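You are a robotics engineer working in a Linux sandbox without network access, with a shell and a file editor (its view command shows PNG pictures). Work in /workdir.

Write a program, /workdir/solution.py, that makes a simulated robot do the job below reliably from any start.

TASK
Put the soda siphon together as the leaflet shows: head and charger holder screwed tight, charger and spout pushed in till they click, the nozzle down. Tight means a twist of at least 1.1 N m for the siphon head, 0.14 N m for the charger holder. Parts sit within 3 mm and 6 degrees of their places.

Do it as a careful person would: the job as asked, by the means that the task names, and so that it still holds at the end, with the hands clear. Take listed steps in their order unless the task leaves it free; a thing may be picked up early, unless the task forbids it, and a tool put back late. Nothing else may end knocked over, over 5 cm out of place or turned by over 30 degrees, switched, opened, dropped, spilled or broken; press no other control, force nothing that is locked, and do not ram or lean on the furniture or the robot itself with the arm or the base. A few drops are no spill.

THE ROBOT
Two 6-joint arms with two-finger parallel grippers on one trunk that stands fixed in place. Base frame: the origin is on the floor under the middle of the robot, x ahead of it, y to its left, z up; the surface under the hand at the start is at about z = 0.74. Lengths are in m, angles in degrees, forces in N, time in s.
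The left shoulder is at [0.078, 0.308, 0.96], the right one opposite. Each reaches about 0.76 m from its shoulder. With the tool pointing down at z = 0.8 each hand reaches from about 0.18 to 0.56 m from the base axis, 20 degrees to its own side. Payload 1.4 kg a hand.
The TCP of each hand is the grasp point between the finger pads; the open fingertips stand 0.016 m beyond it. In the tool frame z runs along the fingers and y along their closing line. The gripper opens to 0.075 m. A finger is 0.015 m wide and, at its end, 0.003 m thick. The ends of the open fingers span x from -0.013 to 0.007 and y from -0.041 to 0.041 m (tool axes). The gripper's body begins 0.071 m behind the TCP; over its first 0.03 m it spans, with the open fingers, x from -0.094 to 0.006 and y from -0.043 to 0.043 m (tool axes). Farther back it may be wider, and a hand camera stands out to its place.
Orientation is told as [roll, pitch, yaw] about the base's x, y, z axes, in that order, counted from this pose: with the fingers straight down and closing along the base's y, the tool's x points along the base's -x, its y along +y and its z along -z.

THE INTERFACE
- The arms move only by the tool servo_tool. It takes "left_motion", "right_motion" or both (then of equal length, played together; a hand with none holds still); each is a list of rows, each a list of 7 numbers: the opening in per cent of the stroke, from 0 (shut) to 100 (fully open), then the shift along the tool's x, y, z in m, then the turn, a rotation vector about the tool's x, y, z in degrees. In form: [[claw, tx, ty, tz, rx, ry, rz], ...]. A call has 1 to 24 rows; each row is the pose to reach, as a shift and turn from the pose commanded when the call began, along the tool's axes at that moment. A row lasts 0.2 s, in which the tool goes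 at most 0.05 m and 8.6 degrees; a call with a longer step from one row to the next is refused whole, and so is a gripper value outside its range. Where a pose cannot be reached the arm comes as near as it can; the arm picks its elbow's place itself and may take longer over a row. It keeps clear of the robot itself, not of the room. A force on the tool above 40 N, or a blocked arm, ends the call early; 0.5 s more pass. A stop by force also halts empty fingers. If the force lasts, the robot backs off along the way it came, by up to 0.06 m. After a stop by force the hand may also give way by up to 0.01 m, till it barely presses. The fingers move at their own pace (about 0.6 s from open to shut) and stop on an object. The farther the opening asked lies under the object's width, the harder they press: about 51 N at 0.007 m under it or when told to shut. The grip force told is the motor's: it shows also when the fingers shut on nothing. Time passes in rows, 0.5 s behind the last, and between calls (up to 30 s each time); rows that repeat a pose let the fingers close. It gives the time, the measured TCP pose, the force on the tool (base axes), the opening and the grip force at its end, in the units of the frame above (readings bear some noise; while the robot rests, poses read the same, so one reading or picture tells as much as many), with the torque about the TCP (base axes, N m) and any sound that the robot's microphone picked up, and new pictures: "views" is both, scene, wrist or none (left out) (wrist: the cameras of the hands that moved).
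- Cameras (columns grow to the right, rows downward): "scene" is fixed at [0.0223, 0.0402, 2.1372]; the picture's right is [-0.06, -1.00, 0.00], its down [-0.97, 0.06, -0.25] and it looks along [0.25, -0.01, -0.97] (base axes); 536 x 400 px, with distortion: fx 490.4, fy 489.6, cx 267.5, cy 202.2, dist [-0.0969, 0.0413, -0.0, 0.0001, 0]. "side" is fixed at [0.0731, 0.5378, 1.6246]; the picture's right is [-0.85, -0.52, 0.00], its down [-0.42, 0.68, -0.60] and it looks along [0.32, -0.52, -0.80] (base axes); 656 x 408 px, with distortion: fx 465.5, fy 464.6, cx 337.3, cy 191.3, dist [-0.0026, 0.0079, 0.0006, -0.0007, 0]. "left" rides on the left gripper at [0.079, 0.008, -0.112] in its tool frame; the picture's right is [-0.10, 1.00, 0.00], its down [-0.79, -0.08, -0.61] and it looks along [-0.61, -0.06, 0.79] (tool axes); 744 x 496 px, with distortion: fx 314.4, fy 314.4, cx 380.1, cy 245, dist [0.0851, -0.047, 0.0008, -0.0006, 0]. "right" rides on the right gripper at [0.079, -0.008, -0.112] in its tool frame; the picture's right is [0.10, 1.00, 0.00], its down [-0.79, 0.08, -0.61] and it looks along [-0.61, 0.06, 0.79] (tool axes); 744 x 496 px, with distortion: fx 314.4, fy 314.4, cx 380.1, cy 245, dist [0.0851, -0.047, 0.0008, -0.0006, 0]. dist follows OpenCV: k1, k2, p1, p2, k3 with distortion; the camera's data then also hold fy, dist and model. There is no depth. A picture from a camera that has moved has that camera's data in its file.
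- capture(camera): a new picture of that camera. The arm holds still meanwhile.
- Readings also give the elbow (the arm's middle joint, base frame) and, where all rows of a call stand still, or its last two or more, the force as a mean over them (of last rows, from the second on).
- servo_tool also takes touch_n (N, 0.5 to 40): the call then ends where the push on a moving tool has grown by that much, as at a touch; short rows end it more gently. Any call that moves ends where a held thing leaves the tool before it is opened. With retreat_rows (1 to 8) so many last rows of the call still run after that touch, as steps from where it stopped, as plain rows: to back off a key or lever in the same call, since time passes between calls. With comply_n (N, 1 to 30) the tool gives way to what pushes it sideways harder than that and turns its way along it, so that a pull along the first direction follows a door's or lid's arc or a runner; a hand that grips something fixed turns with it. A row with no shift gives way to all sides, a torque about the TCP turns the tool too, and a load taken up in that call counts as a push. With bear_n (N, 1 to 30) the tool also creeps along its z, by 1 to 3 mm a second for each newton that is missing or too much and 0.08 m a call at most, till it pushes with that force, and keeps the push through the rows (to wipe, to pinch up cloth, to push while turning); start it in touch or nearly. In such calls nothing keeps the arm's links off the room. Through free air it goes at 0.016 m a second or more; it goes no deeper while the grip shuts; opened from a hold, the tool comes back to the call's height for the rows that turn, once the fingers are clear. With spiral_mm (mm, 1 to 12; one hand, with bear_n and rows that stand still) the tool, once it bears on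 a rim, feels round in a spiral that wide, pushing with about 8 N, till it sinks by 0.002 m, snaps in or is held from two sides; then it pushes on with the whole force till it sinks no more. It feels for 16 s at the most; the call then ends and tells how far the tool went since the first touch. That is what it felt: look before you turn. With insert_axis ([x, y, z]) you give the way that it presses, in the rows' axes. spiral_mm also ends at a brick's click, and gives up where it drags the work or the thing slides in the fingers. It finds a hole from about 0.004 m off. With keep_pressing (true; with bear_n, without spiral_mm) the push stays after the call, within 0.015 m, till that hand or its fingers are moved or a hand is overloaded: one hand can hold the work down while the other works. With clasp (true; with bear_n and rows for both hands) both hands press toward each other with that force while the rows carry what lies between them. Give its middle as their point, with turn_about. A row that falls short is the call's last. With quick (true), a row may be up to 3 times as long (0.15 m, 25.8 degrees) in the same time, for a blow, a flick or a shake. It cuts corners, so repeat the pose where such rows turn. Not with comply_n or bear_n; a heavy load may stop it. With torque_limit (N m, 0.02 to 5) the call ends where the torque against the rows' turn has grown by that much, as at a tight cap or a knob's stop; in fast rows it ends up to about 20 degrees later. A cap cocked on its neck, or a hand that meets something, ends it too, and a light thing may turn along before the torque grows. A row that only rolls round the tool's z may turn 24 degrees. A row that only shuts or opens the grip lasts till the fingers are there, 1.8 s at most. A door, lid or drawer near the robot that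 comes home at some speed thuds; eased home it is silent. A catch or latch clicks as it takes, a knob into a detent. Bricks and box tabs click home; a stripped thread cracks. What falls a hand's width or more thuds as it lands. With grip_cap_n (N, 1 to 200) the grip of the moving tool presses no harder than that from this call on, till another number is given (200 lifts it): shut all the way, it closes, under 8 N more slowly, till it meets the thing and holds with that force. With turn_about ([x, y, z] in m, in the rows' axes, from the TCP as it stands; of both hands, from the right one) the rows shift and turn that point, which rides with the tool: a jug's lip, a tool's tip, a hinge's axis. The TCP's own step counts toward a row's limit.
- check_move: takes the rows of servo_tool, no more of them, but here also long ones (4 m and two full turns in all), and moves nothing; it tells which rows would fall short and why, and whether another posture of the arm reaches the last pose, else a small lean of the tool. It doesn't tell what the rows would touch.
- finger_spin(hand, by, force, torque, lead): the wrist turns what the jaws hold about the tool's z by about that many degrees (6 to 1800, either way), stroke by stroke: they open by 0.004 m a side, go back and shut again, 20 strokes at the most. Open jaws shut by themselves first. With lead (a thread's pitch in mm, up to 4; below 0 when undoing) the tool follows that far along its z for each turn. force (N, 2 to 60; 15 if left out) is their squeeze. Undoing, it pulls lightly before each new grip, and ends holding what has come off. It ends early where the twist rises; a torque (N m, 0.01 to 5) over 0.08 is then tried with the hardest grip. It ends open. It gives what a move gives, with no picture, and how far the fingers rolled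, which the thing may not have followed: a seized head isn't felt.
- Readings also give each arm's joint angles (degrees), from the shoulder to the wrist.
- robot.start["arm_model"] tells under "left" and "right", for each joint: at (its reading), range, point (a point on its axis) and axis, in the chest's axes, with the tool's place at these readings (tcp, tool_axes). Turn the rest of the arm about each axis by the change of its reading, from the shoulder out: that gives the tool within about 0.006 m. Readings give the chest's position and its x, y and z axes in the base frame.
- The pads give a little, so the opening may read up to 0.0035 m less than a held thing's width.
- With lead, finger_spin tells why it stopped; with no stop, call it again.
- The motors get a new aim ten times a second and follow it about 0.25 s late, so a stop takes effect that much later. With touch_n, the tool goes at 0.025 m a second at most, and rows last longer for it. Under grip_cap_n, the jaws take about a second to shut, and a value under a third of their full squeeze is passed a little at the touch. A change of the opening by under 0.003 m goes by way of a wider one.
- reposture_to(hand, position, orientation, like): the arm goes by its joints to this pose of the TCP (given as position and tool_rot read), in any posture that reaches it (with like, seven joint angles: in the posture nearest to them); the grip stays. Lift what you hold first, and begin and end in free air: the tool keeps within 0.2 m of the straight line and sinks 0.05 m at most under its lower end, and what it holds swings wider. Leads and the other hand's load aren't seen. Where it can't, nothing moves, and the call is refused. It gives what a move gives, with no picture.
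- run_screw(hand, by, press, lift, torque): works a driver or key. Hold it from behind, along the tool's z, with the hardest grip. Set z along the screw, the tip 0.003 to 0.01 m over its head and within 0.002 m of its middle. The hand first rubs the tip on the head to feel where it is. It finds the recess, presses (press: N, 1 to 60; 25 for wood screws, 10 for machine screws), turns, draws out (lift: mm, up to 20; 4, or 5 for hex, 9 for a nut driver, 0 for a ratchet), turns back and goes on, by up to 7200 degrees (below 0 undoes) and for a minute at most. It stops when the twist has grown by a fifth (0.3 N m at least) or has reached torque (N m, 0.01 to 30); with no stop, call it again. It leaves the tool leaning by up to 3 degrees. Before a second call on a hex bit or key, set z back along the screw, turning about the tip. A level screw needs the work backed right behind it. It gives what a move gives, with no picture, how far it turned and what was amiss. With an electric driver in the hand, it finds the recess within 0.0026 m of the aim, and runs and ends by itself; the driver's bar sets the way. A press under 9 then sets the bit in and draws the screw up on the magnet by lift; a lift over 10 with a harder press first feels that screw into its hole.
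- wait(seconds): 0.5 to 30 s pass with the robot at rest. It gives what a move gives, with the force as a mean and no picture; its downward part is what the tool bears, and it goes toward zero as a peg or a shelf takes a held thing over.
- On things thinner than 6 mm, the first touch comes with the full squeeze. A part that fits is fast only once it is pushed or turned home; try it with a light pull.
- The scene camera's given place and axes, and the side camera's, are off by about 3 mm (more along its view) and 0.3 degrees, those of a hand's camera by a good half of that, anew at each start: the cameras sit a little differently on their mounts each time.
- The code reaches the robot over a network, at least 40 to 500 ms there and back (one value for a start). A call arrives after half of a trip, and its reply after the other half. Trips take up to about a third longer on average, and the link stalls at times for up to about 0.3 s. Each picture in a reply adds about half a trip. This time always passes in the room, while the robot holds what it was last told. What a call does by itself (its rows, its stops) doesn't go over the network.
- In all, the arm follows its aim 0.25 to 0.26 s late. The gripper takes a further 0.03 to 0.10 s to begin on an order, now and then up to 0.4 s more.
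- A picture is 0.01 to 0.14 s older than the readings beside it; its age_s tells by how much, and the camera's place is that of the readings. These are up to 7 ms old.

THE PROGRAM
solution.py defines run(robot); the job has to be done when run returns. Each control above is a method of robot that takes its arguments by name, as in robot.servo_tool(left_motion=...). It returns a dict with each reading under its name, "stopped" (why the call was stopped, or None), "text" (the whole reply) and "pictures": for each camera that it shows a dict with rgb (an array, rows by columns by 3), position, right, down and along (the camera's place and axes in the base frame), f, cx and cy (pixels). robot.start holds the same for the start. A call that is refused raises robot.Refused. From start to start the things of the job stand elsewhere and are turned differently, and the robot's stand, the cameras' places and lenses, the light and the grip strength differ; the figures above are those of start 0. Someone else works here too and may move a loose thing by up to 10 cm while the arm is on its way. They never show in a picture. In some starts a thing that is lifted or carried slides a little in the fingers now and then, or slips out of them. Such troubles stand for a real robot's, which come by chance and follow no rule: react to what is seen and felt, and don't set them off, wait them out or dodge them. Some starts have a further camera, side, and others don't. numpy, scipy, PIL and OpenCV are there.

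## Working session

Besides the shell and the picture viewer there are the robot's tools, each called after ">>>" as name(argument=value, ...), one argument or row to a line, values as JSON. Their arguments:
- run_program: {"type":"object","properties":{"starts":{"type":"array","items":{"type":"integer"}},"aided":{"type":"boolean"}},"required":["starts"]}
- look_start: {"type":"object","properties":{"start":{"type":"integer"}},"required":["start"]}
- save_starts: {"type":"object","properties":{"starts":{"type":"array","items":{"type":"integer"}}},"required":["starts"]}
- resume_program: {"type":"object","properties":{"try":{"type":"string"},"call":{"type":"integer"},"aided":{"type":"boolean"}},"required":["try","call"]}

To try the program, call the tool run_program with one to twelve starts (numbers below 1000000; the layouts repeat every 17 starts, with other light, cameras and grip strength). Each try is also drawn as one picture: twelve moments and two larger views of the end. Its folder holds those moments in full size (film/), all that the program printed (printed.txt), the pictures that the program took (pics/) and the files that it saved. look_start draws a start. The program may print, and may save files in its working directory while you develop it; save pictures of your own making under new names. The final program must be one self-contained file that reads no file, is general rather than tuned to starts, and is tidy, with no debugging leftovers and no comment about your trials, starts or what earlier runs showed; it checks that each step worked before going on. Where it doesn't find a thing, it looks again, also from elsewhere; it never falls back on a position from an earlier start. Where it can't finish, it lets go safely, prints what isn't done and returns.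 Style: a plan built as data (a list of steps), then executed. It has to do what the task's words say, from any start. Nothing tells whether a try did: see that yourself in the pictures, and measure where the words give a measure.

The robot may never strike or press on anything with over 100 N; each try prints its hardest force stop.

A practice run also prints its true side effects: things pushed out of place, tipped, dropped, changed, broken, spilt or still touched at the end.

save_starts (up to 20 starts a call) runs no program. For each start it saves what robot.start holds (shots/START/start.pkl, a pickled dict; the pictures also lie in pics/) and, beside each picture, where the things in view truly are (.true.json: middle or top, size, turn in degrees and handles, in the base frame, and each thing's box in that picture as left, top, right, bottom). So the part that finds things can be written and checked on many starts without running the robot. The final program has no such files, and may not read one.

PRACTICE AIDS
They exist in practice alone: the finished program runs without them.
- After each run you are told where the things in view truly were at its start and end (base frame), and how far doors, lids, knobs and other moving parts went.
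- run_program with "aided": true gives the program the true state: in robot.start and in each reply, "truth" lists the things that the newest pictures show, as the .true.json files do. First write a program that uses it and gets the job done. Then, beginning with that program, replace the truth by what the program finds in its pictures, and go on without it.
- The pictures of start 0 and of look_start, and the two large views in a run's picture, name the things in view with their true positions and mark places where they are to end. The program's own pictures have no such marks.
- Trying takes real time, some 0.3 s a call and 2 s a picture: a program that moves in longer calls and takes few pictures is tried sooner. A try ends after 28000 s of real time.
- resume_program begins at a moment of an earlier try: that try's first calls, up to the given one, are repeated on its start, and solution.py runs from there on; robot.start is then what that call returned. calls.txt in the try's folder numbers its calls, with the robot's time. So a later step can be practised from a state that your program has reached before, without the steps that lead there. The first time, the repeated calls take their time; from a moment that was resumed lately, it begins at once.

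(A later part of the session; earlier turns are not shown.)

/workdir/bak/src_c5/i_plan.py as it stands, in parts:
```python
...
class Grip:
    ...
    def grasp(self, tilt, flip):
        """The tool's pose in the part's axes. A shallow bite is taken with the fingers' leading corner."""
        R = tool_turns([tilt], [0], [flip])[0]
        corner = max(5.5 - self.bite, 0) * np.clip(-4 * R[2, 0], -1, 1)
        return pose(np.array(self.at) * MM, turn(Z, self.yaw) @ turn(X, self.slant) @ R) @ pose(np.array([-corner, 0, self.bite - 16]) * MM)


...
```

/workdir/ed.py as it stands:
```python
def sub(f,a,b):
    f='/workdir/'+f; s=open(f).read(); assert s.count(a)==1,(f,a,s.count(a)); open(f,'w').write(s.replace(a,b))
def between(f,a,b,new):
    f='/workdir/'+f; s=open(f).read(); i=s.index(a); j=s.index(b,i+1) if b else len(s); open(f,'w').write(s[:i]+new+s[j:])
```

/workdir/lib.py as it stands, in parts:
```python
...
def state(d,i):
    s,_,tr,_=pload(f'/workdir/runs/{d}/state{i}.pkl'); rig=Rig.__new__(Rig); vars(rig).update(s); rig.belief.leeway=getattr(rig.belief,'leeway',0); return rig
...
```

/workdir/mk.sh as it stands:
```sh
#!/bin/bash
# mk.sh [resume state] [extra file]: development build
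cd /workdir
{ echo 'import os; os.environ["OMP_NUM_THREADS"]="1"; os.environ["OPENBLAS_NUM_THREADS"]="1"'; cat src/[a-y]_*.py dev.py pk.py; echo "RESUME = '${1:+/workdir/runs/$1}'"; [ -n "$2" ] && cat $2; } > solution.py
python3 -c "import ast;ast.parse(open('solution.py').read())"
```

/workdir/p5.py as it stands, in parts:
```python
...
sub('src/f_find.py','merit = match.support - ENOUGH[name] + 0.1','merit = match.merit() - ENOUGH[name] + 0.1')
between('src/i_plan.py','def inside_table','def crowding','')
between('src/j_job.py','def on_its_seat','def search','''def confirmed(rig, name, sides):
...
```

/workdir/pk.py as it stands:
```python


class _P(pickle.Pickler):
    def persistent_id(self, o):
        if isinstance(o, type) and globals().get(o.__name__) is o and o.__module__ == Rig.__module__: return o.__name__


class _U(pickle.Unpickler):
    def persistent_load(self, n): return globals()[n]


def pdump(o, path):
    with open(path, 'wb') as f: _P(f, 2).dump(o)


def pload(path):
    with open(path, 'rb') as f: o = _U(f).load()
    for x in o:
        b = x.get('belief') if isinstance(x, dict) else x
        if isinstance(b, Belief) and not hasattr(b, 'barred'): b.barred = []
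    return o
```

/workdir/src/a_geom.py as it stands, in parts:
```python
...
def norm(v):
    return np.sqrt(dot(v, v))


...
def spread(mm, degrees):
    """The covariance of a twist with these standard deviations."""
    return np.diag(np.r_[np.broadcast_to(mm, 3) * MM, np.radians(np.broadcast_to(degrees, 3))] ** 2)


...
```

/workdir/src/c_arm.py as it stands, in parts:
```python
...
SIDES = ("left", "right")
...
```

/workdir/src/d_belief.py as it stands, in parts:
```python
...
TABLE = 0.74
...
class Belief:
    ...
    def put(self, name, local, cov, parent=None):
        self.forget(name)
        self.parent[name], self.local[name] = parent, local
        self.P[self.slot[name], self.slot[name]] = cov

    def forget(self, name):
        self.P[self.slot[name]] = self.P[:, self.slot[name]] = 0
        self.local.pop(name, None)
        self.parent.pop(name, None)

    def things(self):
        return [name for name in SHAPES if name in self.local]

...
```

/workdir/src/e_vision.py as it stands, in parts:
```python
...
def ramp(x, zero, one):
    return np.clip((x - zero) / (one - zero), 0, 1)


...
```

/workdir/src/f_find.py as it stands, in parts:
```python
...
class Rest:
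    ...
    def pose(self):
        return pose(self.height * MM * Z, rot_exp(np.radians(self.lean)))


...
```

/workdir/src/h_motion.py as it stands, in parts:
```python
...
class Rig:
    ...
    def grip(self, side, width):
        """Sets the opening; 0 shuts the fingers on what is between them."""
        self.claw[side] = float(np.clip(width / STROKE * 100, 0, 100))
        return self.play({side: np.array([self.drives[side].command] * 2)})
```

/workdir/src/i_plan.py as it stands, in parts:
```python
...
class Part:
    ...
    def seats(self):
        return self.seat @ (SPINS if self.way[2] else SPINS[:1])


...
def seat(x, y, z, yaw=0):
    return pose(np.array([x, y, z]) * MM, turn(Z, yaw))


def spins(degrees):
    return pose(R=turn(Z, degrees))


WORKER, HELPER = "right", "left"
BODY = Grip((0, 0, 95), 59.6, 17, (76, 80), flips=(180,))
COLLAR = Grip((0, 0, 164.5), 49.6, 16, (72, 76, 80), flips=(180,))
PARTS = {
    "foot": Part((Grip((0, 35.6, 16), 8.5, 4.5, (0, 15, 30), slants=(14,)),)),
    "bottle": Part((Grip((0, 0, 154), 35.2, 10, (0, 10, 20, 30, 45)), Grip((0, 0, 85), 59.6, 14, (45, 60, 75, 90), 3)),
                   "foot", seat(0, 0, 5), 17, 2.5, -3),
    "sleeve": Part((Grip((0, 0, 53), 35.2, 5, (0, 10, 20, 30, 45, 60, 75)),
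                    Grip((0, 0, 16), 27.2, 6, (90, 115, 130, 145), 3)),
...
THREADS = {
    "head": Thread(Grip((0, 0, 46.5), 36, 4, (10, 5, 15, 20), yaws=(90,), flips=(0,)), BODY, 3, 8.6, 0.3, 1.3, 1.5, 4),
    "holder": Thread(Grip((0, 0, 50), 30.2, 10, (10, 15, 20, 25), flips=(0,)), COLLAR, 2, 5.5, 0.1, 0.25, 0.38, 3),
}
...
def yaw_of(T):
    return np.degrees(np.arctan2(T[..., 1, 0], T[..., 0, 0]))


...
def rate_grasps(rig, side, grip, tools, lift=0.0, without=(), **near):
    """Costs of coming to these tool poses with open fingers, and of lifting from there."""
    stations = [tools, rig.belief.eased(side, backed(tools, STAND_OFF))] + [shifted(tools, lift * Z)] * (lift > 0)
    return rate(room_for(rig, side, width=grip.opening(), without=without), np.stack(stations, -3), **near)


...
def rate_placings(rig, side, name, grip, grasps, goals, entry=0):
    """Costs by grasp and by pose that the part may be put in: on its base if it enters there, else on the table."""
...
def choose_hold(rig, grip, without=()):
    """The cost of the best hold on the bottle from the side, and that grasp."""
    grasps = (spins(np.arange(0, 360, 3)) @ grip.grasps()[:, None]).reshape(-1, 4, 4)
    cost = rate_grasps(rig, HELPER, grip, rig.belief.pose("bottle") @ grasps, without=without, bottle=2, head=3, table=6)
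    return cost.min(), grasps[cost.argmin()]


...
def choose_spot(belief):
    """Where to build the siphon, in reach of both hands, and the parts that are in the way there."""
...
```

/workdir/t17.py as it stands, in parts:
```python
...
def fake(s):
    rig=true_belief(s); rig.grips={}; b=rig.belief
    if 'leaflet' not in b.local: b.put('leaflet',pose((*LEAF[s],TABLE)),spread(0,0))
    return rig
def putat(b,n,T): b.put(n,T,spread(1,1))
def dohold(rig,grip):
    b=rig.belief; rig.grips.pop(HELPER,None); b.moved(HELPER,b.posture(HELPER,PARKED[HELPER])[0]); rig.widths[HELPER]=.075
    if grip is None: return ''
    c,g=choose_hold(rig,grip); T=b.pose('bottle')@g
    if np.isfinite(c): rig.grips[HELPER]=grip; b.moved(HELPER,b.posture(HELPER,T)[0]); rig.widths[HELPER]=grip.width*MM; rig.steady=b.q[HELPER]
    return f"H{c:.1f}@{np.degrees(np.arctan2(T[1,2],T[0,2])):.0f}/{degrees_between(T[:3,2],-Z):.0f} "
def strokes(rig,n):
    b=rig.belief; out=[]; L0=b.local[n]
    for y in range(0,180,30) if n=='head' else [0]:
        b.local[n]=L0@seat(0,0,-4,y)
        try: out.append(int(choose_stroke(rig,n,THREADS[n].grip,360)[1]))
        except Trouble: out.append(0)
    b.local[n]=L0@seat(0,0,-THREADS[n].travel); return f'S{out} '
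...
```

```bash
cd /workdir; cat > e.py <<'E'
from ed import *
sub('src/i_plan.py','''    """The cost of the best hold on the bottle from the side, and that grasp."""
    grasps = (spins(np.arange(0, 360, 3)) @ grip.grasps()[:, None]).reshape(-1, 4, 4)
    cost = rate_grasps(rig, HELPER, grip, rig.belief.pose("bottle") @ grasps, without=without, bottle=2, head=3, table=6)
''','''    """The cost of the best hold on the bottle from the left, and that grasp."""
    grasps = (spins(np.arange(0, 360, 3)) @ grip.grasps()[:, None]).reshape(-1, 4, 4)
    tools = rig.belief.pose("bottle") @ grasps
    cost = rate_grasps(rig, HELPER, grip, tools, without=without, bottle=2, head=3, table=6) + 20 * ramp(tools[:, 1, 2], -0.4, 0)
''')
E
PYTHONPATH=. python3 e.py; ./mk.sh; grep -n "def ramp" -A4 src/*.py; cat > t57.py <<'E'
# feasibility of the chain over spots, no clutter
from t17 import *
ys=[float(a) for a in sys.argv[1:]]
for y0 in ys:
  for x0 in (.2,.23,.26,.3,.34,.37,.39):
    rig=fake(5); b=rig.belief
    for n in list(b.things()):
        if n not in ('foot',): b.forget(n)
    rig.spot=np.array([x0,y0,TABLE]); putat(b,'foot',pose(rig.spot)); line=f'{x0:.2f},{y0:.2f} '
    for n in list(PARTS)[1:]:
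        p=PARTS[n]; sides=(WORKER,) if p.hold else SIDES
        if n=='spout':
            dohold(rig,None); al=(b.pose('bottle')@choose_hold(rig,COLLAR,without=['head'])[1])[:3,2]; ya=np.degrees(np.arctan2(al[0],-al[1])); y=np.clip(ya,-55,-25)
            b.local['head']=b.local['head']@seat(0,0,0,y-yaw_of(b.pose('head'))); line+=f'yaw {ya:.0f} '+dohold(rig,COLLAR)
        dohold(rig,p.hold); g=b.pose(p.base)@p.seats()
        if p.hold or n=='head':
            c=[rate_placings(rig,WORKER,n,gr,gr.grasps(),g,p.entry).min(1) for gr in p.grips[:1+(n=='spout')]]
            line+=f'{n[:4]} {min(a.min() for a in c):.0f}/{sum((a<25).sum() for a in c)} '
        b.put(n,p.seat,spread(1,1),p.base)
        if n=='head': line+=dohold(rig,BODY)
        if n in THREADS: line+=strokes(rig,n)
    print(line,flush=True)
E
python3 t57.py -0.14 -0.1 -0.06 > o1.txt & python3 t57.py -0.02 0.03 0.07 > o2.txt; wait; cat o1.txt o2.txt
```

```text
src/e_vision.py:5:def ramp(x, zero, one):
src/e_vision.py-6-    return np.clip((x - zero) / (one - zero), 0, 1)
src/e_vision.py-7-
src/e_vision.py-8-
src/e_vision.py-9-# How well a colour suits a surface, from its brightness v and its green and blue shares g and b; the table is 1.
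--
src/h_motion.py:161:    def ramp(self, goals, rest=2):
src/h_motion.py-162-        """Changes the commands of one arm or both evenly."""
src/h_motion.py-163-        count = max(int(effort(self.drives[side].command, goal) / 2) + 1 for side, goal in goals.items())
src/h_motion.py-164-        share = np.minimum(np.arange(1, count + rest + 1) / count, 1)[:, None]
src/h_motion.py-165-        return self.play({side: self.drives[side].command * (1 - share) + goal * share for side, goal in goals.items()})
0.20,-0.14 head 0/14 Hinf@0/76 S[180, 210, 235, 235, 120, 150] yaw -51 H0.5@-141/72 spou 3/3 char 1/10 hold 1/5 S[230] 
0.23,-0.14 head 0/14 H0.1@-144/76 S[180, 215, 235, 235, 120, 150] yaw -48 H0.5@-138/72 spou 1/3 char 1/10 hold 1/5 S[225] 
0.26,-0.14 head 0/14 H0.1@-141/76 S[190, 220, 230, 100, 130, 160] yaw -42 H0.5@-132/72 spou 0/5 char 1/10 hold 1/6 S[230] 
0.30,-0.14 head 0/14 H0.3@-135/76 S[195, 225, 235, 105, 135, 165] yaw -39 H0.5@-129/72 spou 0/7 char 1/10 hold 1/6 S[225] 
0.34,-0.14 head 0/14 H0.3@-126/76 S[200, 230, 235, 110, 140, 170] yaw -36 H0.5@-126/72 spou 0/7 char 1/10 hold 1/6 S[215] 
0.37,-0.14 head 0/14 H0.3@-123/76 S[200, 230, 235, 110, 140, 170] yaw -33 H0.5@-123/72 spou 0/7 char 1/8 hold 1/6 S[185] 
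0.39,-0.14 head 1/14 H2.3@-120/76 S[200, 225, 235, 110, 140, 170] yaw -33 H0.8@-123/76 spou 0/7 char 1/8 hold 1/6 S[165] 
0.20,-0.10 head 0/14 Hinf@0/76 S[175, 205, 235, 240, 115, 145] yaw -48 H0.5@-138/72 spou 1/4 char 1/10 hold 1/5 S[230] 
0.23,-0.10 head 0/14 H0.3@-132/76 S[175, 210, 235, 235, 115, 150] yaw -45 H0.5@-135/72 spou 1/4 char 1/10 hold 1/5 S[225] 
0.26,-0.10 head 0/14 H0.3@-129/76 S[180, 215, 235, 235, 120, 155] yaw -42 H0.5@-132/72 spou 0/5 char 1/10 hold 1/5 S[230] 
0.30,-0.10 head 0/14 H0.1@-135/76 S[190, 220, 230, 100, 110, 160] yaw -36 H0.5@-126/72 spou 0/7 char 1/10 hold 1/6 S[225] 
0.34,-0.10 head 0/14 H0.2@-129/76 S[190, 220, 230, 100, 130, 160] yaw -33 H0.5@-123/72 spou 0/7 char 1/10 hold 1/5 S[200] 
0.37,-0.10 head 1/14 H0.2@-126/76 S[195, 225, 235, 105, 135, 165] yaw -30 H0.5@-120/72 spou 0/7 char 1/8 hold 1/5 S[160] 
0.39,-0.10 head 1/14 H0.3@-120/76 S[195, 225, 235, 105, 135, 165] yaw -33 H0.5@-123/72 spou 0/7 char 1/7 hold 1/4 S[155] 
0.20,-0.06 head 0/14 Hinf@0/76 S[170, 200, 230, 235, 110, 140] yaw -45 H0.5@-135/72 spou 0/6 char 1/10 hold 1/6 S[230] 
0.23,-0.06 head 0/14 H0.2@-135/76 S[125, 155, 170, 175, 75, 95] yaw -42 H0.5@-132/72 spou 0/5 char 1/10 hold 1/6 S[230] 
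0.26,-0.06 head 0/14 H0.2@-123/76 S[170, 205, 225, 230, 100, 145] yaw -39 H0.5@-129/72 spou 0/6 char 1/10 hold 1/6 S[230] 
0.30,-0.06 head 0/14 H0.2@-120/76 S[170, 215, 230, 235, 115, 155] yaw -33 H0.5@-123/72 spou 0/7 char 1/10 hold 1/6 S[210] 
0.34,-0.06 head 1/14 H0.1@-129/76 S[165, 195, 205, 85, 95, 135] yaw -30 H0.5@-120/72 spou 0/7 char 1/8 hold 1/5 S[165] 
0.37,-0.06 head 1/12 H0.2@-123/76 S[175, 220, 230, 100, 115, 160] yaw -27 H0.5@-117/72 spou 0/7 char 1/7 hold 1/4 S[155] 
0.39,-0.06 head 1/12 H0.1@-123/76 S[190, 220, 230, 100, 130, 160] yaw -24 H0.5@-114/72 spou 0/7 char 1/6 hold 1/4 S[140] 
0.20,-0.02 head 0/14 Hinf@0/76 S[165, 195, 225, 235, 105, 135] yaw -42 H0.5@-132/72 spou 0/5 char 1/10 hold 1/6 S[230] 
0.23,-0.02 head 0/14 H0.0@-132/76 S[25, 15, 25, 0, 0, 25] yaw -39 H0.5@-129/72 spou 0/6 char 1/10 hold 1/5 S[225] 
0.26,-0.02 head 0/14 H0.2@-126/76 S[40, 55, 45, 55, 70, 30] yaw -36 H0.5@-126/72 spou 0/6 char 1/10 hold 1/6 S[220] 
0.30,-0.02 head 1/14 H0.2@-123/76 S[150, 190, 200, 70, 100, 130] yaw -30 H0.5@-120/72 spou 0/7 char 1/8 hold 1/5 S[180] 
0.34,-0.02 head 1/14 H0.3@-117/76 S[160, 180, 205, 210, 100, 130] yaw -27 H0.5@-117/72 spou 0/7 char 1/7 hold 1/4 S[150] 
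0.37,-0.02 head 1/12 H0.1@-123/76 S[150, 185, 200, 75, 85, 120] yaw -24 H0.5@-114/72 spou 0/6 char 1/7 hold 1/4 S[140] 
0.39,-0.02 head 1/10 H0.1@-120/76 S[155, 185, 185, 80, 100, 130] yaw -21 H0.5@-111/72 spou 0/6 char 1/6 hold 1/3 S[130] 
0.20,0.03 head 0/14 Hinf@0/76 S[160, 190, 220, 230, 100, 130] yaw -36 H0.5@-126/72 spou 0/4 char 1/10 hold 1/6 S[215] 
0.23,0.03 head 1/14 H0.0@-126/76 S[0, 0, 0, 0, 0, 0] yaw -33 H0.5@-123/72 spou 0/4 char 1/8 hold 1/5 S[195] 
0.26,0.03 head 1/14 H0.0@-123/76 S[0, 5, 5, 0, 0, 0] yaw -30 H0.5@-120/72 spou 0/6 char 1/8 hold 1/6 S[170] 
0.30,0.03 head 1/12 H0.1@-117/76 S[25, 35, 35, 45, 60, 15] yaw -24 H0.5@-114/72 spou 0/6 char 1/7 hold 1/4 S[150] 
0.34,0.03 head 1/10 H0.1@-114/76 S[135, 160, 175, 60, 70, 120] yaw -21 H0.5@-111/72 spou 0/6 char 1/6 hold 1/4 S[135] 
0.37,0.03 head 1/10 H0.2@-111/76 S[140, 150, 20, 50, 80, 110] yaw -18 H0.5@-108/72 spou 1/6 char 1/6 hold 1/4 S[115] 
0.39,0.03 head 1/8 H0.2@-102/76 S[130, 140, 15, 45, 75, 105] yaw -18 H0.5@-108/72 spou 1/4 char 1/5 hold 1/2 S[100] 
0.20,0.07 head 1/12 Hinf@0/76 S[160, 190, 220, 230, 100, 130] yaw -30 H0.5@-120/72 spou 1/4 char 1/8 hold 1/5 S[165] 
0.23,0.07 head 1/12 H0.0@-120/76 S[0, 0, 0, 0, 0, 0] yaw -27 H0.5@-117/72 spou 0/4 char 1/8 hold 1/4 S[160] 
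0.26,0.07 head 1/12 H0.0@-117/76 S[0, 0, 0, 0, 0, 0] yaw -24 H0.5@-114/72 spou 0/4 char 1/7 hold 1/4 S[150] 
0.30,0.07 head 1/10 H0.0@-111/76 S[15, 0, 10, 0, 0, 0] yaw -18 H0.5@-108/72 spou 0/6 char 1/6 hold 1/3 S[130] 
0.34,0.07 head 1/8 H0.1@-108/76 S[25, 35, 5, 35, 45, 5] yaw -15 H0.5@-105/72 spou 1/4 char 1/5 hold 1/2 S[110] 
0.37,0.07 head 1/8 H0.1@-105/76 S[110, 120, 0, 30, 50, 90] yaw -15 H0.5@-105/72 spou 1/4 char 1/4 hold 1/1 S[75] 
0.39,0.07 head 1/6 H0.1@-105/76 S[90, 0, 0, 20, 35, 80] yaw -12 H0.5@-102/72 spou 1/4 char 1/3 hold 1/1 S[15] 
```

```bash
cd /workdir; cat > t58.py <<'E'
# spots chosen for the surveys of earlier runs
from lib import *
import glob,re
rows=[]
for f in sorted(glob.glob('runs/0[23]*_start*/state1.pkl')):
    d=f.split('/')[1]; s=int(d.split('start')[1])
    try: rig=state(d,'1')
    except Exception as e: continue
    b=rig.belief
    if len(b.things())<11: continue
    spot,away=choose_spot(b)
    rows.append((s%17,s,f"foot {b.pose('foot')[0,3]*100:.0f},{b.pose('foot')[1,3]*100:.0f} spot {spot[0]*100:.1f},{spot[1]*100:.1f} d{norm(spot[:2]-(.06,.3))*100:.0f} {','.join(a[:4] for a in away)}"))
for l in range(17):
    print(l,' | '.join(f'{s}: {t}' for s,t in dict((s,t) for k,s,t in sorted(rows) if k==l).items()))
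E
python3 t58.py
```

```text
0 0: foot 50,-9 spot 33.0,-12.0 d50  | 34: foot 50,-9 spot 33.0,-12.5 d50  | 51: foot 50,-9 spot 33.0,-12.0 d50 
1 1: foot 41,6 spot 27.5,-6.0 d42 slee | 35: foot 41,6 spot 28.5,-5.5 d42 slee | 52: foot 41,6 spot 28.5,-5.5 d42 slee | 69: foot 41,6 spot 28.5,-5.5 d42 slee
2 2: foot 38,5 spot 31.0,-4.0 d42 bott | 36: foot 38,5 spot 31.0,-4.0 d42 bott | 53: foot 38,5 spot 31.0,-4.5 d43 bott | 70: foot 38,5 spot 31.0,-4.5 d43 bott
3 20: foot 40,-3 spot 34.0,-10.0 d49  | 54: foot 40,-3 spot 34.0,-9.5 d48  | 71: foot 40,-3 spot 33.5,-10.0 d49 
4 21: foot 38,-3 spot 28.5,-5.5 d42 slee | 55: foot 38,-3 spot 28.5,-5.5 d42 slee | 72: foot 38,-3 spot 28.5,-5.5 d42 slee
5 5: foot 40,3 spot 37.0,-5.5 d47  | 39: foot 40,3 spot 31.5,-3.5 d42 head | 56: foot 40,3 spot 37.0,-5.5 d47  | 73: foot 40,3 spot 37.0,-5.5 d47 
6 40: foot 46,3 spot 34.0,-1.5 d42  | 57: foot 46,3 spot 34.0,-1.5 d42  | 74: foot 46,3 spot 34.0,-1.5 d42 
7 24: foot 49,24 spot 27.5,-6.5 d42 tube | 58: foot 49,24 spot 27.5,-6.5 d42 tube
8 42: foot 47,-15 spot 32.0,-3.0 d42  | 59: foot 47,-15 spot 32.5,-2.5 d42 
9 9: foot 37,-8 spot 33.0,-5.5 d45  | 43: foot 36,-8 spot 34.0,-5.5 d45  | 60: foot 37,-8 spot 34.0,-5.5 d45 
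10 10: foot 36,9 spot 33.5,0.0 d41  | 44: foot 36,9 spot 33.0,0.0 d40  | 61: foot 36,9 spot 33.5,0.0 d41 
11 28: foot 22,-10 spot 22.3,-9.8 d43  | 79: foot 22,-10 spot 22.3,-9.8 d43 
12 46: foot 36,7 spot 34.0,0.0 d41  | 63: foot 36,6 spot 34.5,-0.5 d42 
13 13: foot 27,-5 spot 30.5,-5.5 d43  | 47: foot 27,-5 spot 30.5,-5.5 d43  | 64: foot 27,-5 spot 30.5,-5.5 d43 
14 48: foot 42,5 spot 33.0,-5.0 d44 slee
15 49: foot 39,10 spot 32.0,-3.0 d42 tube | 66: foot 39,10 spot 32.0,-3.0 d42 tube
16 50: foot 34,19 spot 28.0,-6.0 d42 gask
```

```bash
cd /workdir; grep -n "^!! TR" runs/036_start79/log.txt | cut -c1-120; n=$(grep -n "after call 244" runs/036_start79/log.txt | cut -d: -f1); sed -n "$((n-16)),$((n))p" runs/036_start79/log.txt | sed 's/ T\[[^]]*\]//; s/  */ /g' | cut -c1-170;  n=$(grep -n "after call 512" runs/036_start79/log.txt | cut -d: -f1); sed -n "$((n-34)),$((n))p" runs/036_start79/log.txt | sed 's/ T\[[^]]*\]//; s/  */ /g' | cut -c1-190
```

```text
37:!! TROUBLE after call 31: the bottle has slipped out of the fingers < fit insert hover travel follow play feel_grips
226:!! TROUBLE after call 146: the gasket has slipped out of the fingers < fit insert hover travel follow play feel_grip
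392:!! TROUBLE after call 244: the hand does not get to the head < screw stroke grasp
616:!! TROUBLE after call 398: the spout has slipped out of the fingers < fit take go follow play feel_grips
819:!! TROUBLE after call 512: the holder does not go in < fit insert enter push
875:!! TROUBLE after call 537: the holder does not go in < fit insert enter push
 #236 453s servo r n11 p[ 224.8 -104.5 1018.6] F[-2.4 -4. -3.5] w56.3/0 
 #237 LOOK r head=True righ+0.54/1 bott+0.59/0 foot+0.72/1 head+0.44/2
 #238 457s servo r n6 p[ 224.6 -100.8 980. ] F[ 1.2 -0.2 2.3] w56.3/0 
 go miss [ 0.3 -0.6 2.7] 0.5deg
 #239 LOOK r head=True righ+0.50/1 bott+0.55/1 foot+0.67/1 head+0.39/1
 #240 460s servo r n5 p[ 224.4 -100.8 979.5] F[1.7 0.1 2.1] w56.3/0 right hand out of reach, approached as far as the arm can: row 1 (row 1: the arm would meet the other 
 go miss [ 0.7 -1.6 14. ] 0.4deg
 #241 461s servo r n5 p[ 224.4 -100.8 979.4] F[ 0.6 -0.4 1.8] w56.3/0 right hand out of reach, approached as far as the arm can: row 1 (row 1: the arm would meet the othe
 go miss [ 0.7 -1.6 13.9] 0.4deg
 #242 462s servo r n5 p[ 224.3 -100.8 979.3] F[ 0.4 -0.3 2.1] w56.3/0 right hand out of reach, approached as far as the arm can: row 1 (row 1: the arm would meet the othe
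 go miss [ 0.6 -1.6 13.8] 0.4deg
 #243 463s servo r n5 p[ 224.3 -100.9 979.3] F[ 0.7 -1. 2.7] w56.3/0 right hand out of reach, approached as far as the arm can: row 1 (row 1: the arm would meet the other
 go miss [ 0.6 -1.6 13.8] 0.4deg
 trim False in 3 miss [ 0.6 -1.6 13.8] 0.4deg
 #244 465s servo r n6 p[ 223.1 -102. 1013.3] F[-1.1 0.8 -2.9] w56.3/0 
 go miss [-2.6 2. -5.9] 1.8deg
!! TROUBLE after call 244: the hand does not get to the head < screw stroke grasp
 holder in hand [25.9 0.2 44.1] ax [-30. 1.8 -48.8] to seat [-0.9 0.8 66.8] 0.6deg sd [0.8 1.6 0.7] ERR [-0. 1.4 27.7] tilt 1/2
 #494 999s servo r n3 p[ 253.7 -136.3 1064.5] F[-2.9 -1.4 -4.9] w28.3/59 
 go miss [-0.3 0.1 -1.2] 0.5deg
 #495 LOOK l holder=None,bottle=True left+0.40/1 bott+0.37/0 char+0.34/1 head+0.42/1 spou+0.31/1
 holder in hand [25.9 0.2 44.1] ax [-30. 1.8 -48.8] to seat [-0.8 0.2 66.8] 0.5deg sd [0.8 1.6 0.7] ERR [-0.2 1. 27.7] tilt 0/2
 #496 LOOK r holder=True,bottle=None righ+0.59/1 hold+0.29/0 char?0.13/1 head+0.35/1
 holder in hand [25.5 0.2 44.3] ax [-29.8 1.9 -48.9] to seat [-1. 0.8 66.8] 0.7deg sd [0.8 1.6 0.7] ERR [-0.1 1.4 27.7] tilt 1/2
 #497 1002s servo r n3 p[ 254.7 -137.1 1064.5] F[-2.4 -2.3 -4.8] w28.3/59 
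 #498 1003s servo r n3 p[ 254.3 -137.2 1064.5] F[-1.6 -1.9 -3.8] w28.3/60 
 trim True in 2 miss [ 0.3 -0.3 -0.2] 0.2deg
 #499 1004s servo r n5 p[ 254.3 -136.1 1054. ] F[3.8 0.8 3.8] w28.3/59 
 PUSH holder calls 1 miss [0.1 1.1 1.3] to seat [-0.7 0.9 56.3]
 #500 LOOK l holder=None,bottle=True left+0.40/1 bott+0.37/0 bloc+0.66/0 char?0.19/0 head+0.43/1 spou+0.31/1
 holder in hand [25.5 0.2 44.3] ax [-29.8 1.9 -48.9] to seat [-0.6 0.9 56.3] 0.3deg sd [1.2 2.1 0.8] ERR [ 0.4 1.4 27.2] tilt 0/2
 #501 LOOK r holder=True,bottle=None righ+0.53/1 hold+0.24/1 char?0.10/1 head+0.39/1
 holder in hand [26.1 0.4 44.2] ax [-30.1 1.1 -48.7] to seat [-0.8 0.4 56. ] 1.0deg sd [0.9 1.8 0.7] ERR [ 0.5 1.2 27. ] tilt 1/2
 #502 1010s servo r n15 p[ 253. -134.6 1025.1] F[ 1.8 -2.2 11.2] w28.3/59 
 go miss [-0.9 2. 16.1] 2.5deg
 #503 1011s servo r n5 p[ 256.2 -132.7 1022.8] F[-1.1 -4.7 15.4] w28.3/58 
 go miss [ 2.3 4. 13.8] 2.6deg
 #504 1013s servo r n4 p[ 255.9 -132.7 1024.9] F[-2.5 -4.2 5.2] w28.3/59 
 trim False in 3 miss [ 3.8 6. 16.1] 3.0deg
 #505 1015s servo r n10 p[ 265.2 -126.7 1020.8] F[-1.3 -4.8 19.8] w28.3/59 
 #506 1021s servo r n24 p[ 266.7 -126.3 1022.1] F[ 0.2 -3. 15.2] w28.3/59 
 #507 1022s servo r n4 p[ 268.5 -125.8 1020.8] F[-2.4 -7.7 11.8] w28.3/59 
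 #508 1028s servo r n24 p[ 266.3 -127.7 1021.7] F[-0.3 -0.7 15. ] w28.3/59 
 #509 1029s servo r n4 p[ 269.3 -125.3 1020.6] F[-2. -7. 11.4] w28.3/59 
 PUSH holder calls 5 miss [19.6 15.7 24. ] to seat [ 5. 24.6 23. ]
 #510 1034s servo r n19 p[ 259.3 -131.9 1070.2] F[-2.4 -1.7 -5.3] w28.2/59 
 go miss [ 5.7 4.6 -8.7] 0.9deg
 #511 LOOK l holder=None,bottle=True left+0.44/1 bott+0.36/1 bloc+0.51/4 char+0.34/4 head+0.22/1 spou?0.07/1
 holder in hand [26.1 0.4 44.2] ax [-30.1 1.1 -48.7] to seat [ 1.3 1. 72.4] 0.9deg sd [1.1 2.1 0.9] ERR [ 3.4 0.2 26.2] tilt 1/5
 #512 LOOK r holder=True,bottle=None righ+0.54/1 hold+0.29/1 char!0.08/1 head+0.21/1
 holder in hand [28.7 1. 42.6] ax [-33.5 0.7 -46.5] to seat [ 0.7 -2. 72.4] 4.8deg sd [0.6 1.8 0.8] ERR [ 2.6 0.3 26.2] tilt 5/5
!! TROUBLE after call 512: the holder does not go in < fit insert enter push
```

```bash
cd /workdir; cat src/h_motion.py
```

```text
# ---------------------------------------------------------------- moving

STROKE = 0.075
STIFFNESS = np.array([80, 80, 80, 10, 10, 10])
FRICTION = np.radians([0.32, 1.1, 0.66, 0.76, 0.58, 0.6])


class Trouble(Exception):
    """A step did not go as planned."""


class Drive:
    """The command of an arm's joints. They stick: a moving joint trails its command by middle +- band."""

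    def __init__(self, q):
        self.command, self.known = q, True
        self.trail = np.c_[np.zeros(6), FRICTION]
        self.P = np.tile(np.diag(np.radians([0.25, 0.1]) ** 2), (6, 1, 1))
        self.heading = np.zeros(6)

    def edge(self, heading):
        return self.trail[:, 0] + heading * self.trail[:, 1]

    def lead(self, q, change):
        """How far the command must run ahead for the joints to go on from q by this change."""
        heading, lag = np.sign(change), self.command - q
        edge = self.edge(heading)
        taken_up = (heading == self.heading) & ((lag - edge) * heading > -0.5 * self.trail[:, 1])
        known = np.where(taken_up | ((lag - edge) * heading > 0), lag, edge - heading * np.radians(0.1))
        lead = edge + (known - edge) * np.exp(-np.abs(change) / np.radians(2))
        return np.where(np.abs(change) > np.radians(0.02), lead, lag)

    def learn(self, before, goal, q):
        """Takes in where the joints came to rest after a move in free air."""
        moved, lag = np.minimum((q - before) * np.sign(goal - before), np.abs(goal - before)) > np.radians(0.15), self.command - q
        self.heading = np.where(moved, np.sign(q - before), self.heading)
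        if not self.known:
            self.command, self.known = q + np.where(moved, self.edge(self.heading), np.clip(lag, self.edge(-1), self.edge(1))), True
            self.P[:, 0, 0] += np.radians(0.25) ** 2
            return
        self.P += np.diag(np.radians([0.045, 0.008]) ** 2) * min(1 + effort(before, q), 30)
        H = np.c_[np.ones(6), self.heading] * moved[:, None]
        PH = rotate(self.P, H)
        gain = PH / (dot(H, PH) + np.radians(0.17) ** 2)[:, None]
        self.trail += gain * np.clip(lag - self.edge(self.heading), -0.025, 0.025)[:, None]
        self.trail[:, 1] = np.clip(self.trail[:, 1], 0.65 * FRICTION, 1.35 * FRICTION)
        self.P -= gain[:, :, None] * PH[:, None, :]

    def lose(self, q):
        """The robot has changed the command by itself."""
        self.command, self.known, self.heading = q + self.trail[:, 0], False, np.zeros(6)


class Rig:
    """The robot with what is known of it, and its moves in true poses."""

    def __init__(self, robot):
        self.robot = robot
        self.chains = {side: Chain(robot.start, side) for side in SIDES}
        self.belief, self.widths = Belief(self.chains), {}
        self.eyes = Eyes(self.belief, self.widths, {})
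        self.claw = {side: 100.0 for side in SIDES}
        self.grips, self.missing, self.heard, self.spot, self.steady = {}, {}, "", None, None
        self.read(robot.start)
        self.drives = {side: Drive(self.belief.q[side]) for side in SIDES}

    def read(self, reply):
        self.reply = reply
        for side in SIDES:
            self.belief.moved(side, self.chains[side].read(reply))
            self.widths[side] = reply[side + "_width"]

    def call(self, name, **arguments):
        try:
            reply = getattr(self.robot, name)(**arguments)
        except self.robot.Refused as refusal:
            raise Trouble(f"the robot refused a call ({refusal})") from None
        self.heard += str(reply.get("heard") or "")
        if "clock" in reply:
            self.read(reply)
        return reply

    def lose(self, name):
        """A thing has to be looked for, near where it last was. What it bears is expected to be on it still."""
        belief = self.belief
        borne = [other for other in belief.stack(name) if other != name and belief.root(name) == name]
        self.missing[name] = belief.pose(name), {other: (belief.local[other], belief.parent[other]) for other in borne}
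        for other in (name, *borne):
            belief.forget(other)
            self.eyes.misses[other] = 0

    def feel_grips(self):
        """Fingers that have shut all the way have lost what they held."""
        for side in [side for side in self.grips if self.widths[side] < 2.5 * MM]:
            name = self.belief.load(side)
            del self.grips[side]
            if name:
                self.lose(name)
            raise Trouble(f"the {name or 'siphon'} has slipped out of the fingers")

    def picture(self, side):
        return self.call("capture", camera=side)["pictures"][side]

    def commands(self, side, path, pace):
        """Joint commands, one to a row, that take the arm along a path of postures in spite of its sticking."""
        chain, drive = self.chains[side], copy.copy(self.drives[side])
        last, rows = self.belief.q[side], []
        for corner in path:
            change = corner - last
            dense = chain.frames(last + np.linspace(0, 1, 9)[:, None] * change)[0]
            steps = twist_to(dense[:-1], dense[1:])
            size = 8 * max(norm(steps[:, :3]).max() / 0.04, np.degrees(norm(steps[:, 3:]).max()) / 7)
            count = int(max(size, effort(last, corner) / 8) / pace) + 1
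            part = last + np.arange(1, count + 1)[:, None] / count * change + drive.lead(last, change)
            first = twist_to(*chain.frames(np.array([drive.command, part[0]]))[0])
            if norm(first[:3]) > 0.047 or np.degrees(norm(first[3:])) > 8.1:
                rows += list(np.linspace(drive.command, part[0], 4)[1:-1])
            rows += list(part)
            last, drive.command, drive.heading = corner, part[-1], np.sign(change)
        return np.array(rows)

    def rows(self, side, commands):
        now, *poses = self.chains[side].frames(np.vstack([self.drives[side].command, commands]))[0]
        steps = inverse(now) @ np.array(poses)
        return np.c_[np.full(len(steps), self.claw[side]), origin(steps), np.degrees(rot_log(axes(steps)))].tolist()

    def play(self, commands, **options):
        """Sends equally many commands to one arm or both; False if the call fell short."""
        for i in range(0, len(next(iter(commands.values()))), 24):
            motions = {side + "_motion": self.rows(side, rows[i:i + 24]) for side, rows in commands.items()}
            reply = self.call("servo_tool", **motions, **options)
            done = not reply["stopped"] and "out of reach" not in reply["text"]
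            for side, rows in commands.items():
                self.drives[side].command = rows[i:i + 24][-1]
                for row in re.findall(side + r" hand out of reach\D*(\d+)", reply["text"]):
                    self.belief.barred.append((side, self.belief.q | {side: rows[min(i + int(row), len(rows) - 1)]}))
                if not done:
                    self.drives[side].lose(self.belief.q[side])
            self.feel_grips()
            if not done:
                return False
        return True

    def follow(self, side, path, pace=0.8, free=True, rest=2, **options):
        """Runs along a path of postures. In free air the joints' lag is learnt from the readings."""
        path = np.vstack([self.belief.q[side], path])
        commands = self.commands(side, path[1:], pace)
        done = self.play({side: np.vstack([commands] + [commands[-1]] * rest)}, **options)
        if done and free and rest:
            self.drives[side].learn(*path[-2:], self.belief.q[side])
        return done

    def strain(self, side, force=(0, 0, 0), at=(0, 0, 0), torque=(0, 0, 0)):
        """What the command needs in addition for the hand to exert a force at a point of the room, and a torque."""
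        q = self.belief.q[side]
        J = self.chains[side].jacobian(q + self.belief.joint_errors(side, q))[1]
        return np.r_[force, torque + np.cross(at - origin(self.belief.pose(side)), force)] @ J / STIFFNESS

    def ramp(self, goals, rest=2):
        """Changes the commands of one arm or both evenly."""
        count = max(int(effort(self.drives[side].command, goal) / 2) + 1 for side, goal in goals.items())
        share = np.minimum(np.arange(1, count + rest + 1) / count, 1)[:, None]
        return self.play({side: self.drives[side].command * (1 - share) + goal * share for side, goal in goals.items()})

    def relax(self, *sides):
        """The arms cease to press."""
        self.ramp({side: self.belief.q[side] + self.drives[side].trail[:, 0] for side in sides})
        for side in sides:
            self.drives[side].heading = np.zeros(6)

    def miss(self, side, goal, point=(0, 0, 0)):
        """How far a point of the tool is from where it would be at the goal, and the tool's turn, in mm and degrees."""
        now = self.belief.pose(side)
        return (apply(now, point) - apply(goal, point)) / MM, np.degrees(norm(twist_to(now, goal)[3:]))

    def line(self, side, goal, step=0.03):
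        """Postures on the straight way of the tool to a pose."""
        now = self.belief.pose(side)
        twist = twist_to(now, goal)
        count = int(max(norm(twist[:3]) / step, np.degrees(norm(twist[3:])) / 15)) + 1
        path, room = self.belief.posture(side, nudged(now, twist * np.arange(1, count + 1)[:, None] / count))
        if room.min() < -1.5:
            raise Trouble(f"the {side} hand cannot reach its goal")
        return path

    def go(self, side, goal, pace=0.5, **options):
        """Straight to a pose."""
        return self.follow(side, self.line(side, goal), pace, **options)

    def trim(self, side, goal, mm, point=(0, 0, 0), loose=Z, tries=6):
        """Small moves until a point of the tool is within mm of its place, or within 2.5 mm along loose.
        Shoulder and elbow can only jump, so the wrist does the finest part. It ends where the hand meets something."""
        for _ in range(tries):
            if norm(np.array(self.reply[side + "_force"])) > 16:
                self.relax(side)
                break
            off, angle = self.miss(side, goal, point)
            across = np.eye(3) - np.outer(loose, loose)
            if abs(off @ loose) > 2.5 or angle > 1.5:
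                self.go(side, goal, 0.15)
                continue
            if norm(across @ off) < mm:
                return True
            q = self.belief.q[side]
            T, J = self.chains[side].jacobian(q)
            reach = across @ (carry(rotate(axes(T), point)) @ J)[:3, 3:5]
            change = np.linalg.solve(reach.T @ reach + 0.03 ** 2 * np.eye(2), -reach.T @ off * MM)
            if np.degrees(norm(change)) > 1.2:
                self.go(side, goal, 0.15)
                continue
            change[norm(reach.T) * np.abs(change) < 0.4 * mm * MM] = 0
            self.follow(side, q + np.r_[0, 0, 0, change, 0], 0.3)
        return False

    def travel(self, side, goal, pace=0.8):
        """Through free air to a posture."""
        for _ in range(3):
            width = max(self.widths[side], self.claw[side] / 100 * STROKE)
            path = route(Room(self.belief, self.widths, side, width), self.belief.q[side], goal)
            if path is None:
                break
            for i, corner in enumerate(path, 1):
                if not self.follow(side, corner, pace, rest=2 * (i == len(path))):
                    break
            else:
                return
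        raise Trouble(f"the {side} arm finds no free way")

    def grip(self, side, width):
        """Sets the opening; 0 shuts the fingers on what is between them."""
        self.claw[side] = float(np.clip(width / STROKE * 100, 0, 100))
        return self.play({side: np.array([self.drives[side].command] * 2)})
```

```bash
cd /workdir; grep -n "TAKE holder\|holder in hand\|DROP" runs/036_start79/log.txt | cut -c1-190 | head -24; python3 -c "
import cv2,numpy as np
a=[cv2.resize(cv2.imread(f'runs/036_start79/v{n}.jpg'),None,fx=.5,fy=.5,interpolation=cv2.INTER_AREA) for n in (495,496,511,512)]
cv2.imwrite('v.png',np.vstack([np.hstack(a[:2]),np.hstack(a[2:])]))"
```

```text
2:DROPS {'bottle': 10, 'gasket': 8, 'spout': 7, 'holder': 3}
34:!! DROP bottle [230.3  65.7 794.2]
223:!! DROP gasket [338.7  88.9 894.3]
613:!! DROP spout [ 246.3 -318.2  832.5]
753:   TAKE holder right cost 2.0 grip (0, 0, 48) tilt 30 up -0.5
765:!! DROP holder [ 269.  -464.6  769.1]
770:     holder in hand [22.9  0.1 44.2] ax [-28.7  -0.1 -49.6] to seat [ 221.8 -240.9 -178.2] 0.9deg sd [2.3 2.7 1.3] ERR [ 4.4  0.4 29.1] tilt 1/1
773:     holder in hand [26.2 -0.3 42.2] ax [-31.    2.  -48.2] to seat [ -3.2  -3.2 107.9] 2.6deg sd [1.1 1.7 1. ] ERR [-1.3  1.9 28.8] tilt 3/2
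777:     holder in hand [26.2 -0.3 42.2] ax [-31.    2.  -48.2] to seat [-1.9 -2.1 69.4] 0.6deg sd [1.  1.6 1. ] ERR [-0.4  0.6 29.3] tilt 1/2
779:     holder in hand [26.2  0.1 43.3] ax [-30.6   1.8 -48.4] to seat [-2.1 -1.3 68.2] 0.2deg sd [0.9 1.7 0.8] ERR [-0.1  1.  28.1] tilt 0/2
783:     holder in hand [26.2  0.1 43.3] ax [-30.6   1.8 -48.4] to seat [-0.7  0.3 67.6] 0.2deg sd [0.9 1.8 0.8] ERR [ 0.   1.2 28.5] tilt 0/2
785:     holder in hand [25.9  0.2 44.1] ax [-30.    1.8 -48.8] to seat [-0.9  0.8 66.8] 0.6deg sd [0.8 1.6 0.7] ERR [-0.   1.4 27.7] tilt 1/2
789:     holder in hand [25.9  0.2 44.1] ax [-30.    1.8 -48.8] to seat [-0.8  0.2 66.8] 0.5deg sd [0.8 1.6 0.7] ERR [-0.2  1.  27.7] tilt 0/2
791:     holder in hand [25.5  0.2 44.3] ax [-29.8   1.9 -48.9] to seat [-1.   0.8 66.8] 0.7deg sd [0.8 1.6 0.7] ERR [-0.1  1.4 27.7] tilt 1/2
798:     holder in hand [25.5  0.2 44.3] ax [-29.8   1.9 -48.9] to seat [-0.6  0.9 56.3] 0.3deg sd [1.2 2.1 0.8] ERR [ 0.4  1.4 27.2] tilt 0/2
800:     holder in hand [26.1  0.4 44.2] ax [-30.1   1.1 -48.7] to seat [-0.8  0.4 56. ] 1.0deg sd [0.9 1.8 0.7] ERR [ 0.5  1.2 27. ] tilt 1/2
816:     holder in hand [26.1  0.4 44.2] ax [-30.1   1.1 -48.7] to seat [ 1.3  1.  72.4] 0.9deg sd [1.1 2.1 0.9] ERR [ 3.4  0.2 26.2] tilt 1/5
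818:     holder in hand [28.7  1.  42.6] ax [-33.5   0.7 -46.5] to seat [ 0.7 -2.  72.4] 4.8deg sd [0.6 1.8 0.8] ERR [ 2.6  0.3 26.2] tilt 5/5
831:     holder in hand [30.7  0.8 40.9] ax [-35.5   0.4 -44.9] to seat [-1.  -2.1 96.3] 3.6deg sd [0.9 1.7 0.9] ERR [ 1.7 -0.3 27.1] tilt 4/3
835:     holder in hand [30.7  0.8 40.9] ax [-35.6   0.4 -44.9] to seat [-0.1 -2.8 65.5] 0.6deg sd [0.9 1.6 0.9] ERR [ 1.2 -2.5 27.3] tilt 1/4
837:     holder in hand [50.8  0.9 40.6] ax [-46.1  -1.4 -34.1] to seat [  3.6 -18.3  53.4] 15.9deg sd [0.8 1.2 0.7] ERR [-0.1 -8.9 13.9] tilt 16/4
841:     holder in hand [50.8  0.9 40.6] ax [-46.1  -1.4 -34.1] to seat [  2.3 -15.6  56. ] 4.1deg sd [1.  1.3 0.8] ERR [ -0.7 -10.6  11.9] tilt 4/14
843:     holder in hand [44.1  2.1 64.4] ax [-33.1  -1.9 -46.7] to seat [-6.1  5.4 45.7] 14.5deg sd [0.9 1.2 0.8] ERR [1.4 1.3 0.4] tilt 14/14
847:     holder in hand [44.1  2.1 64.4] ax [-33.1  -1.9 -46.7] to seat [ 0.6  4.1 69.8] 1.1deg sd [1.  1.2 0.9] ERR [1.4 0.9 0.7] tilt 1/1
```

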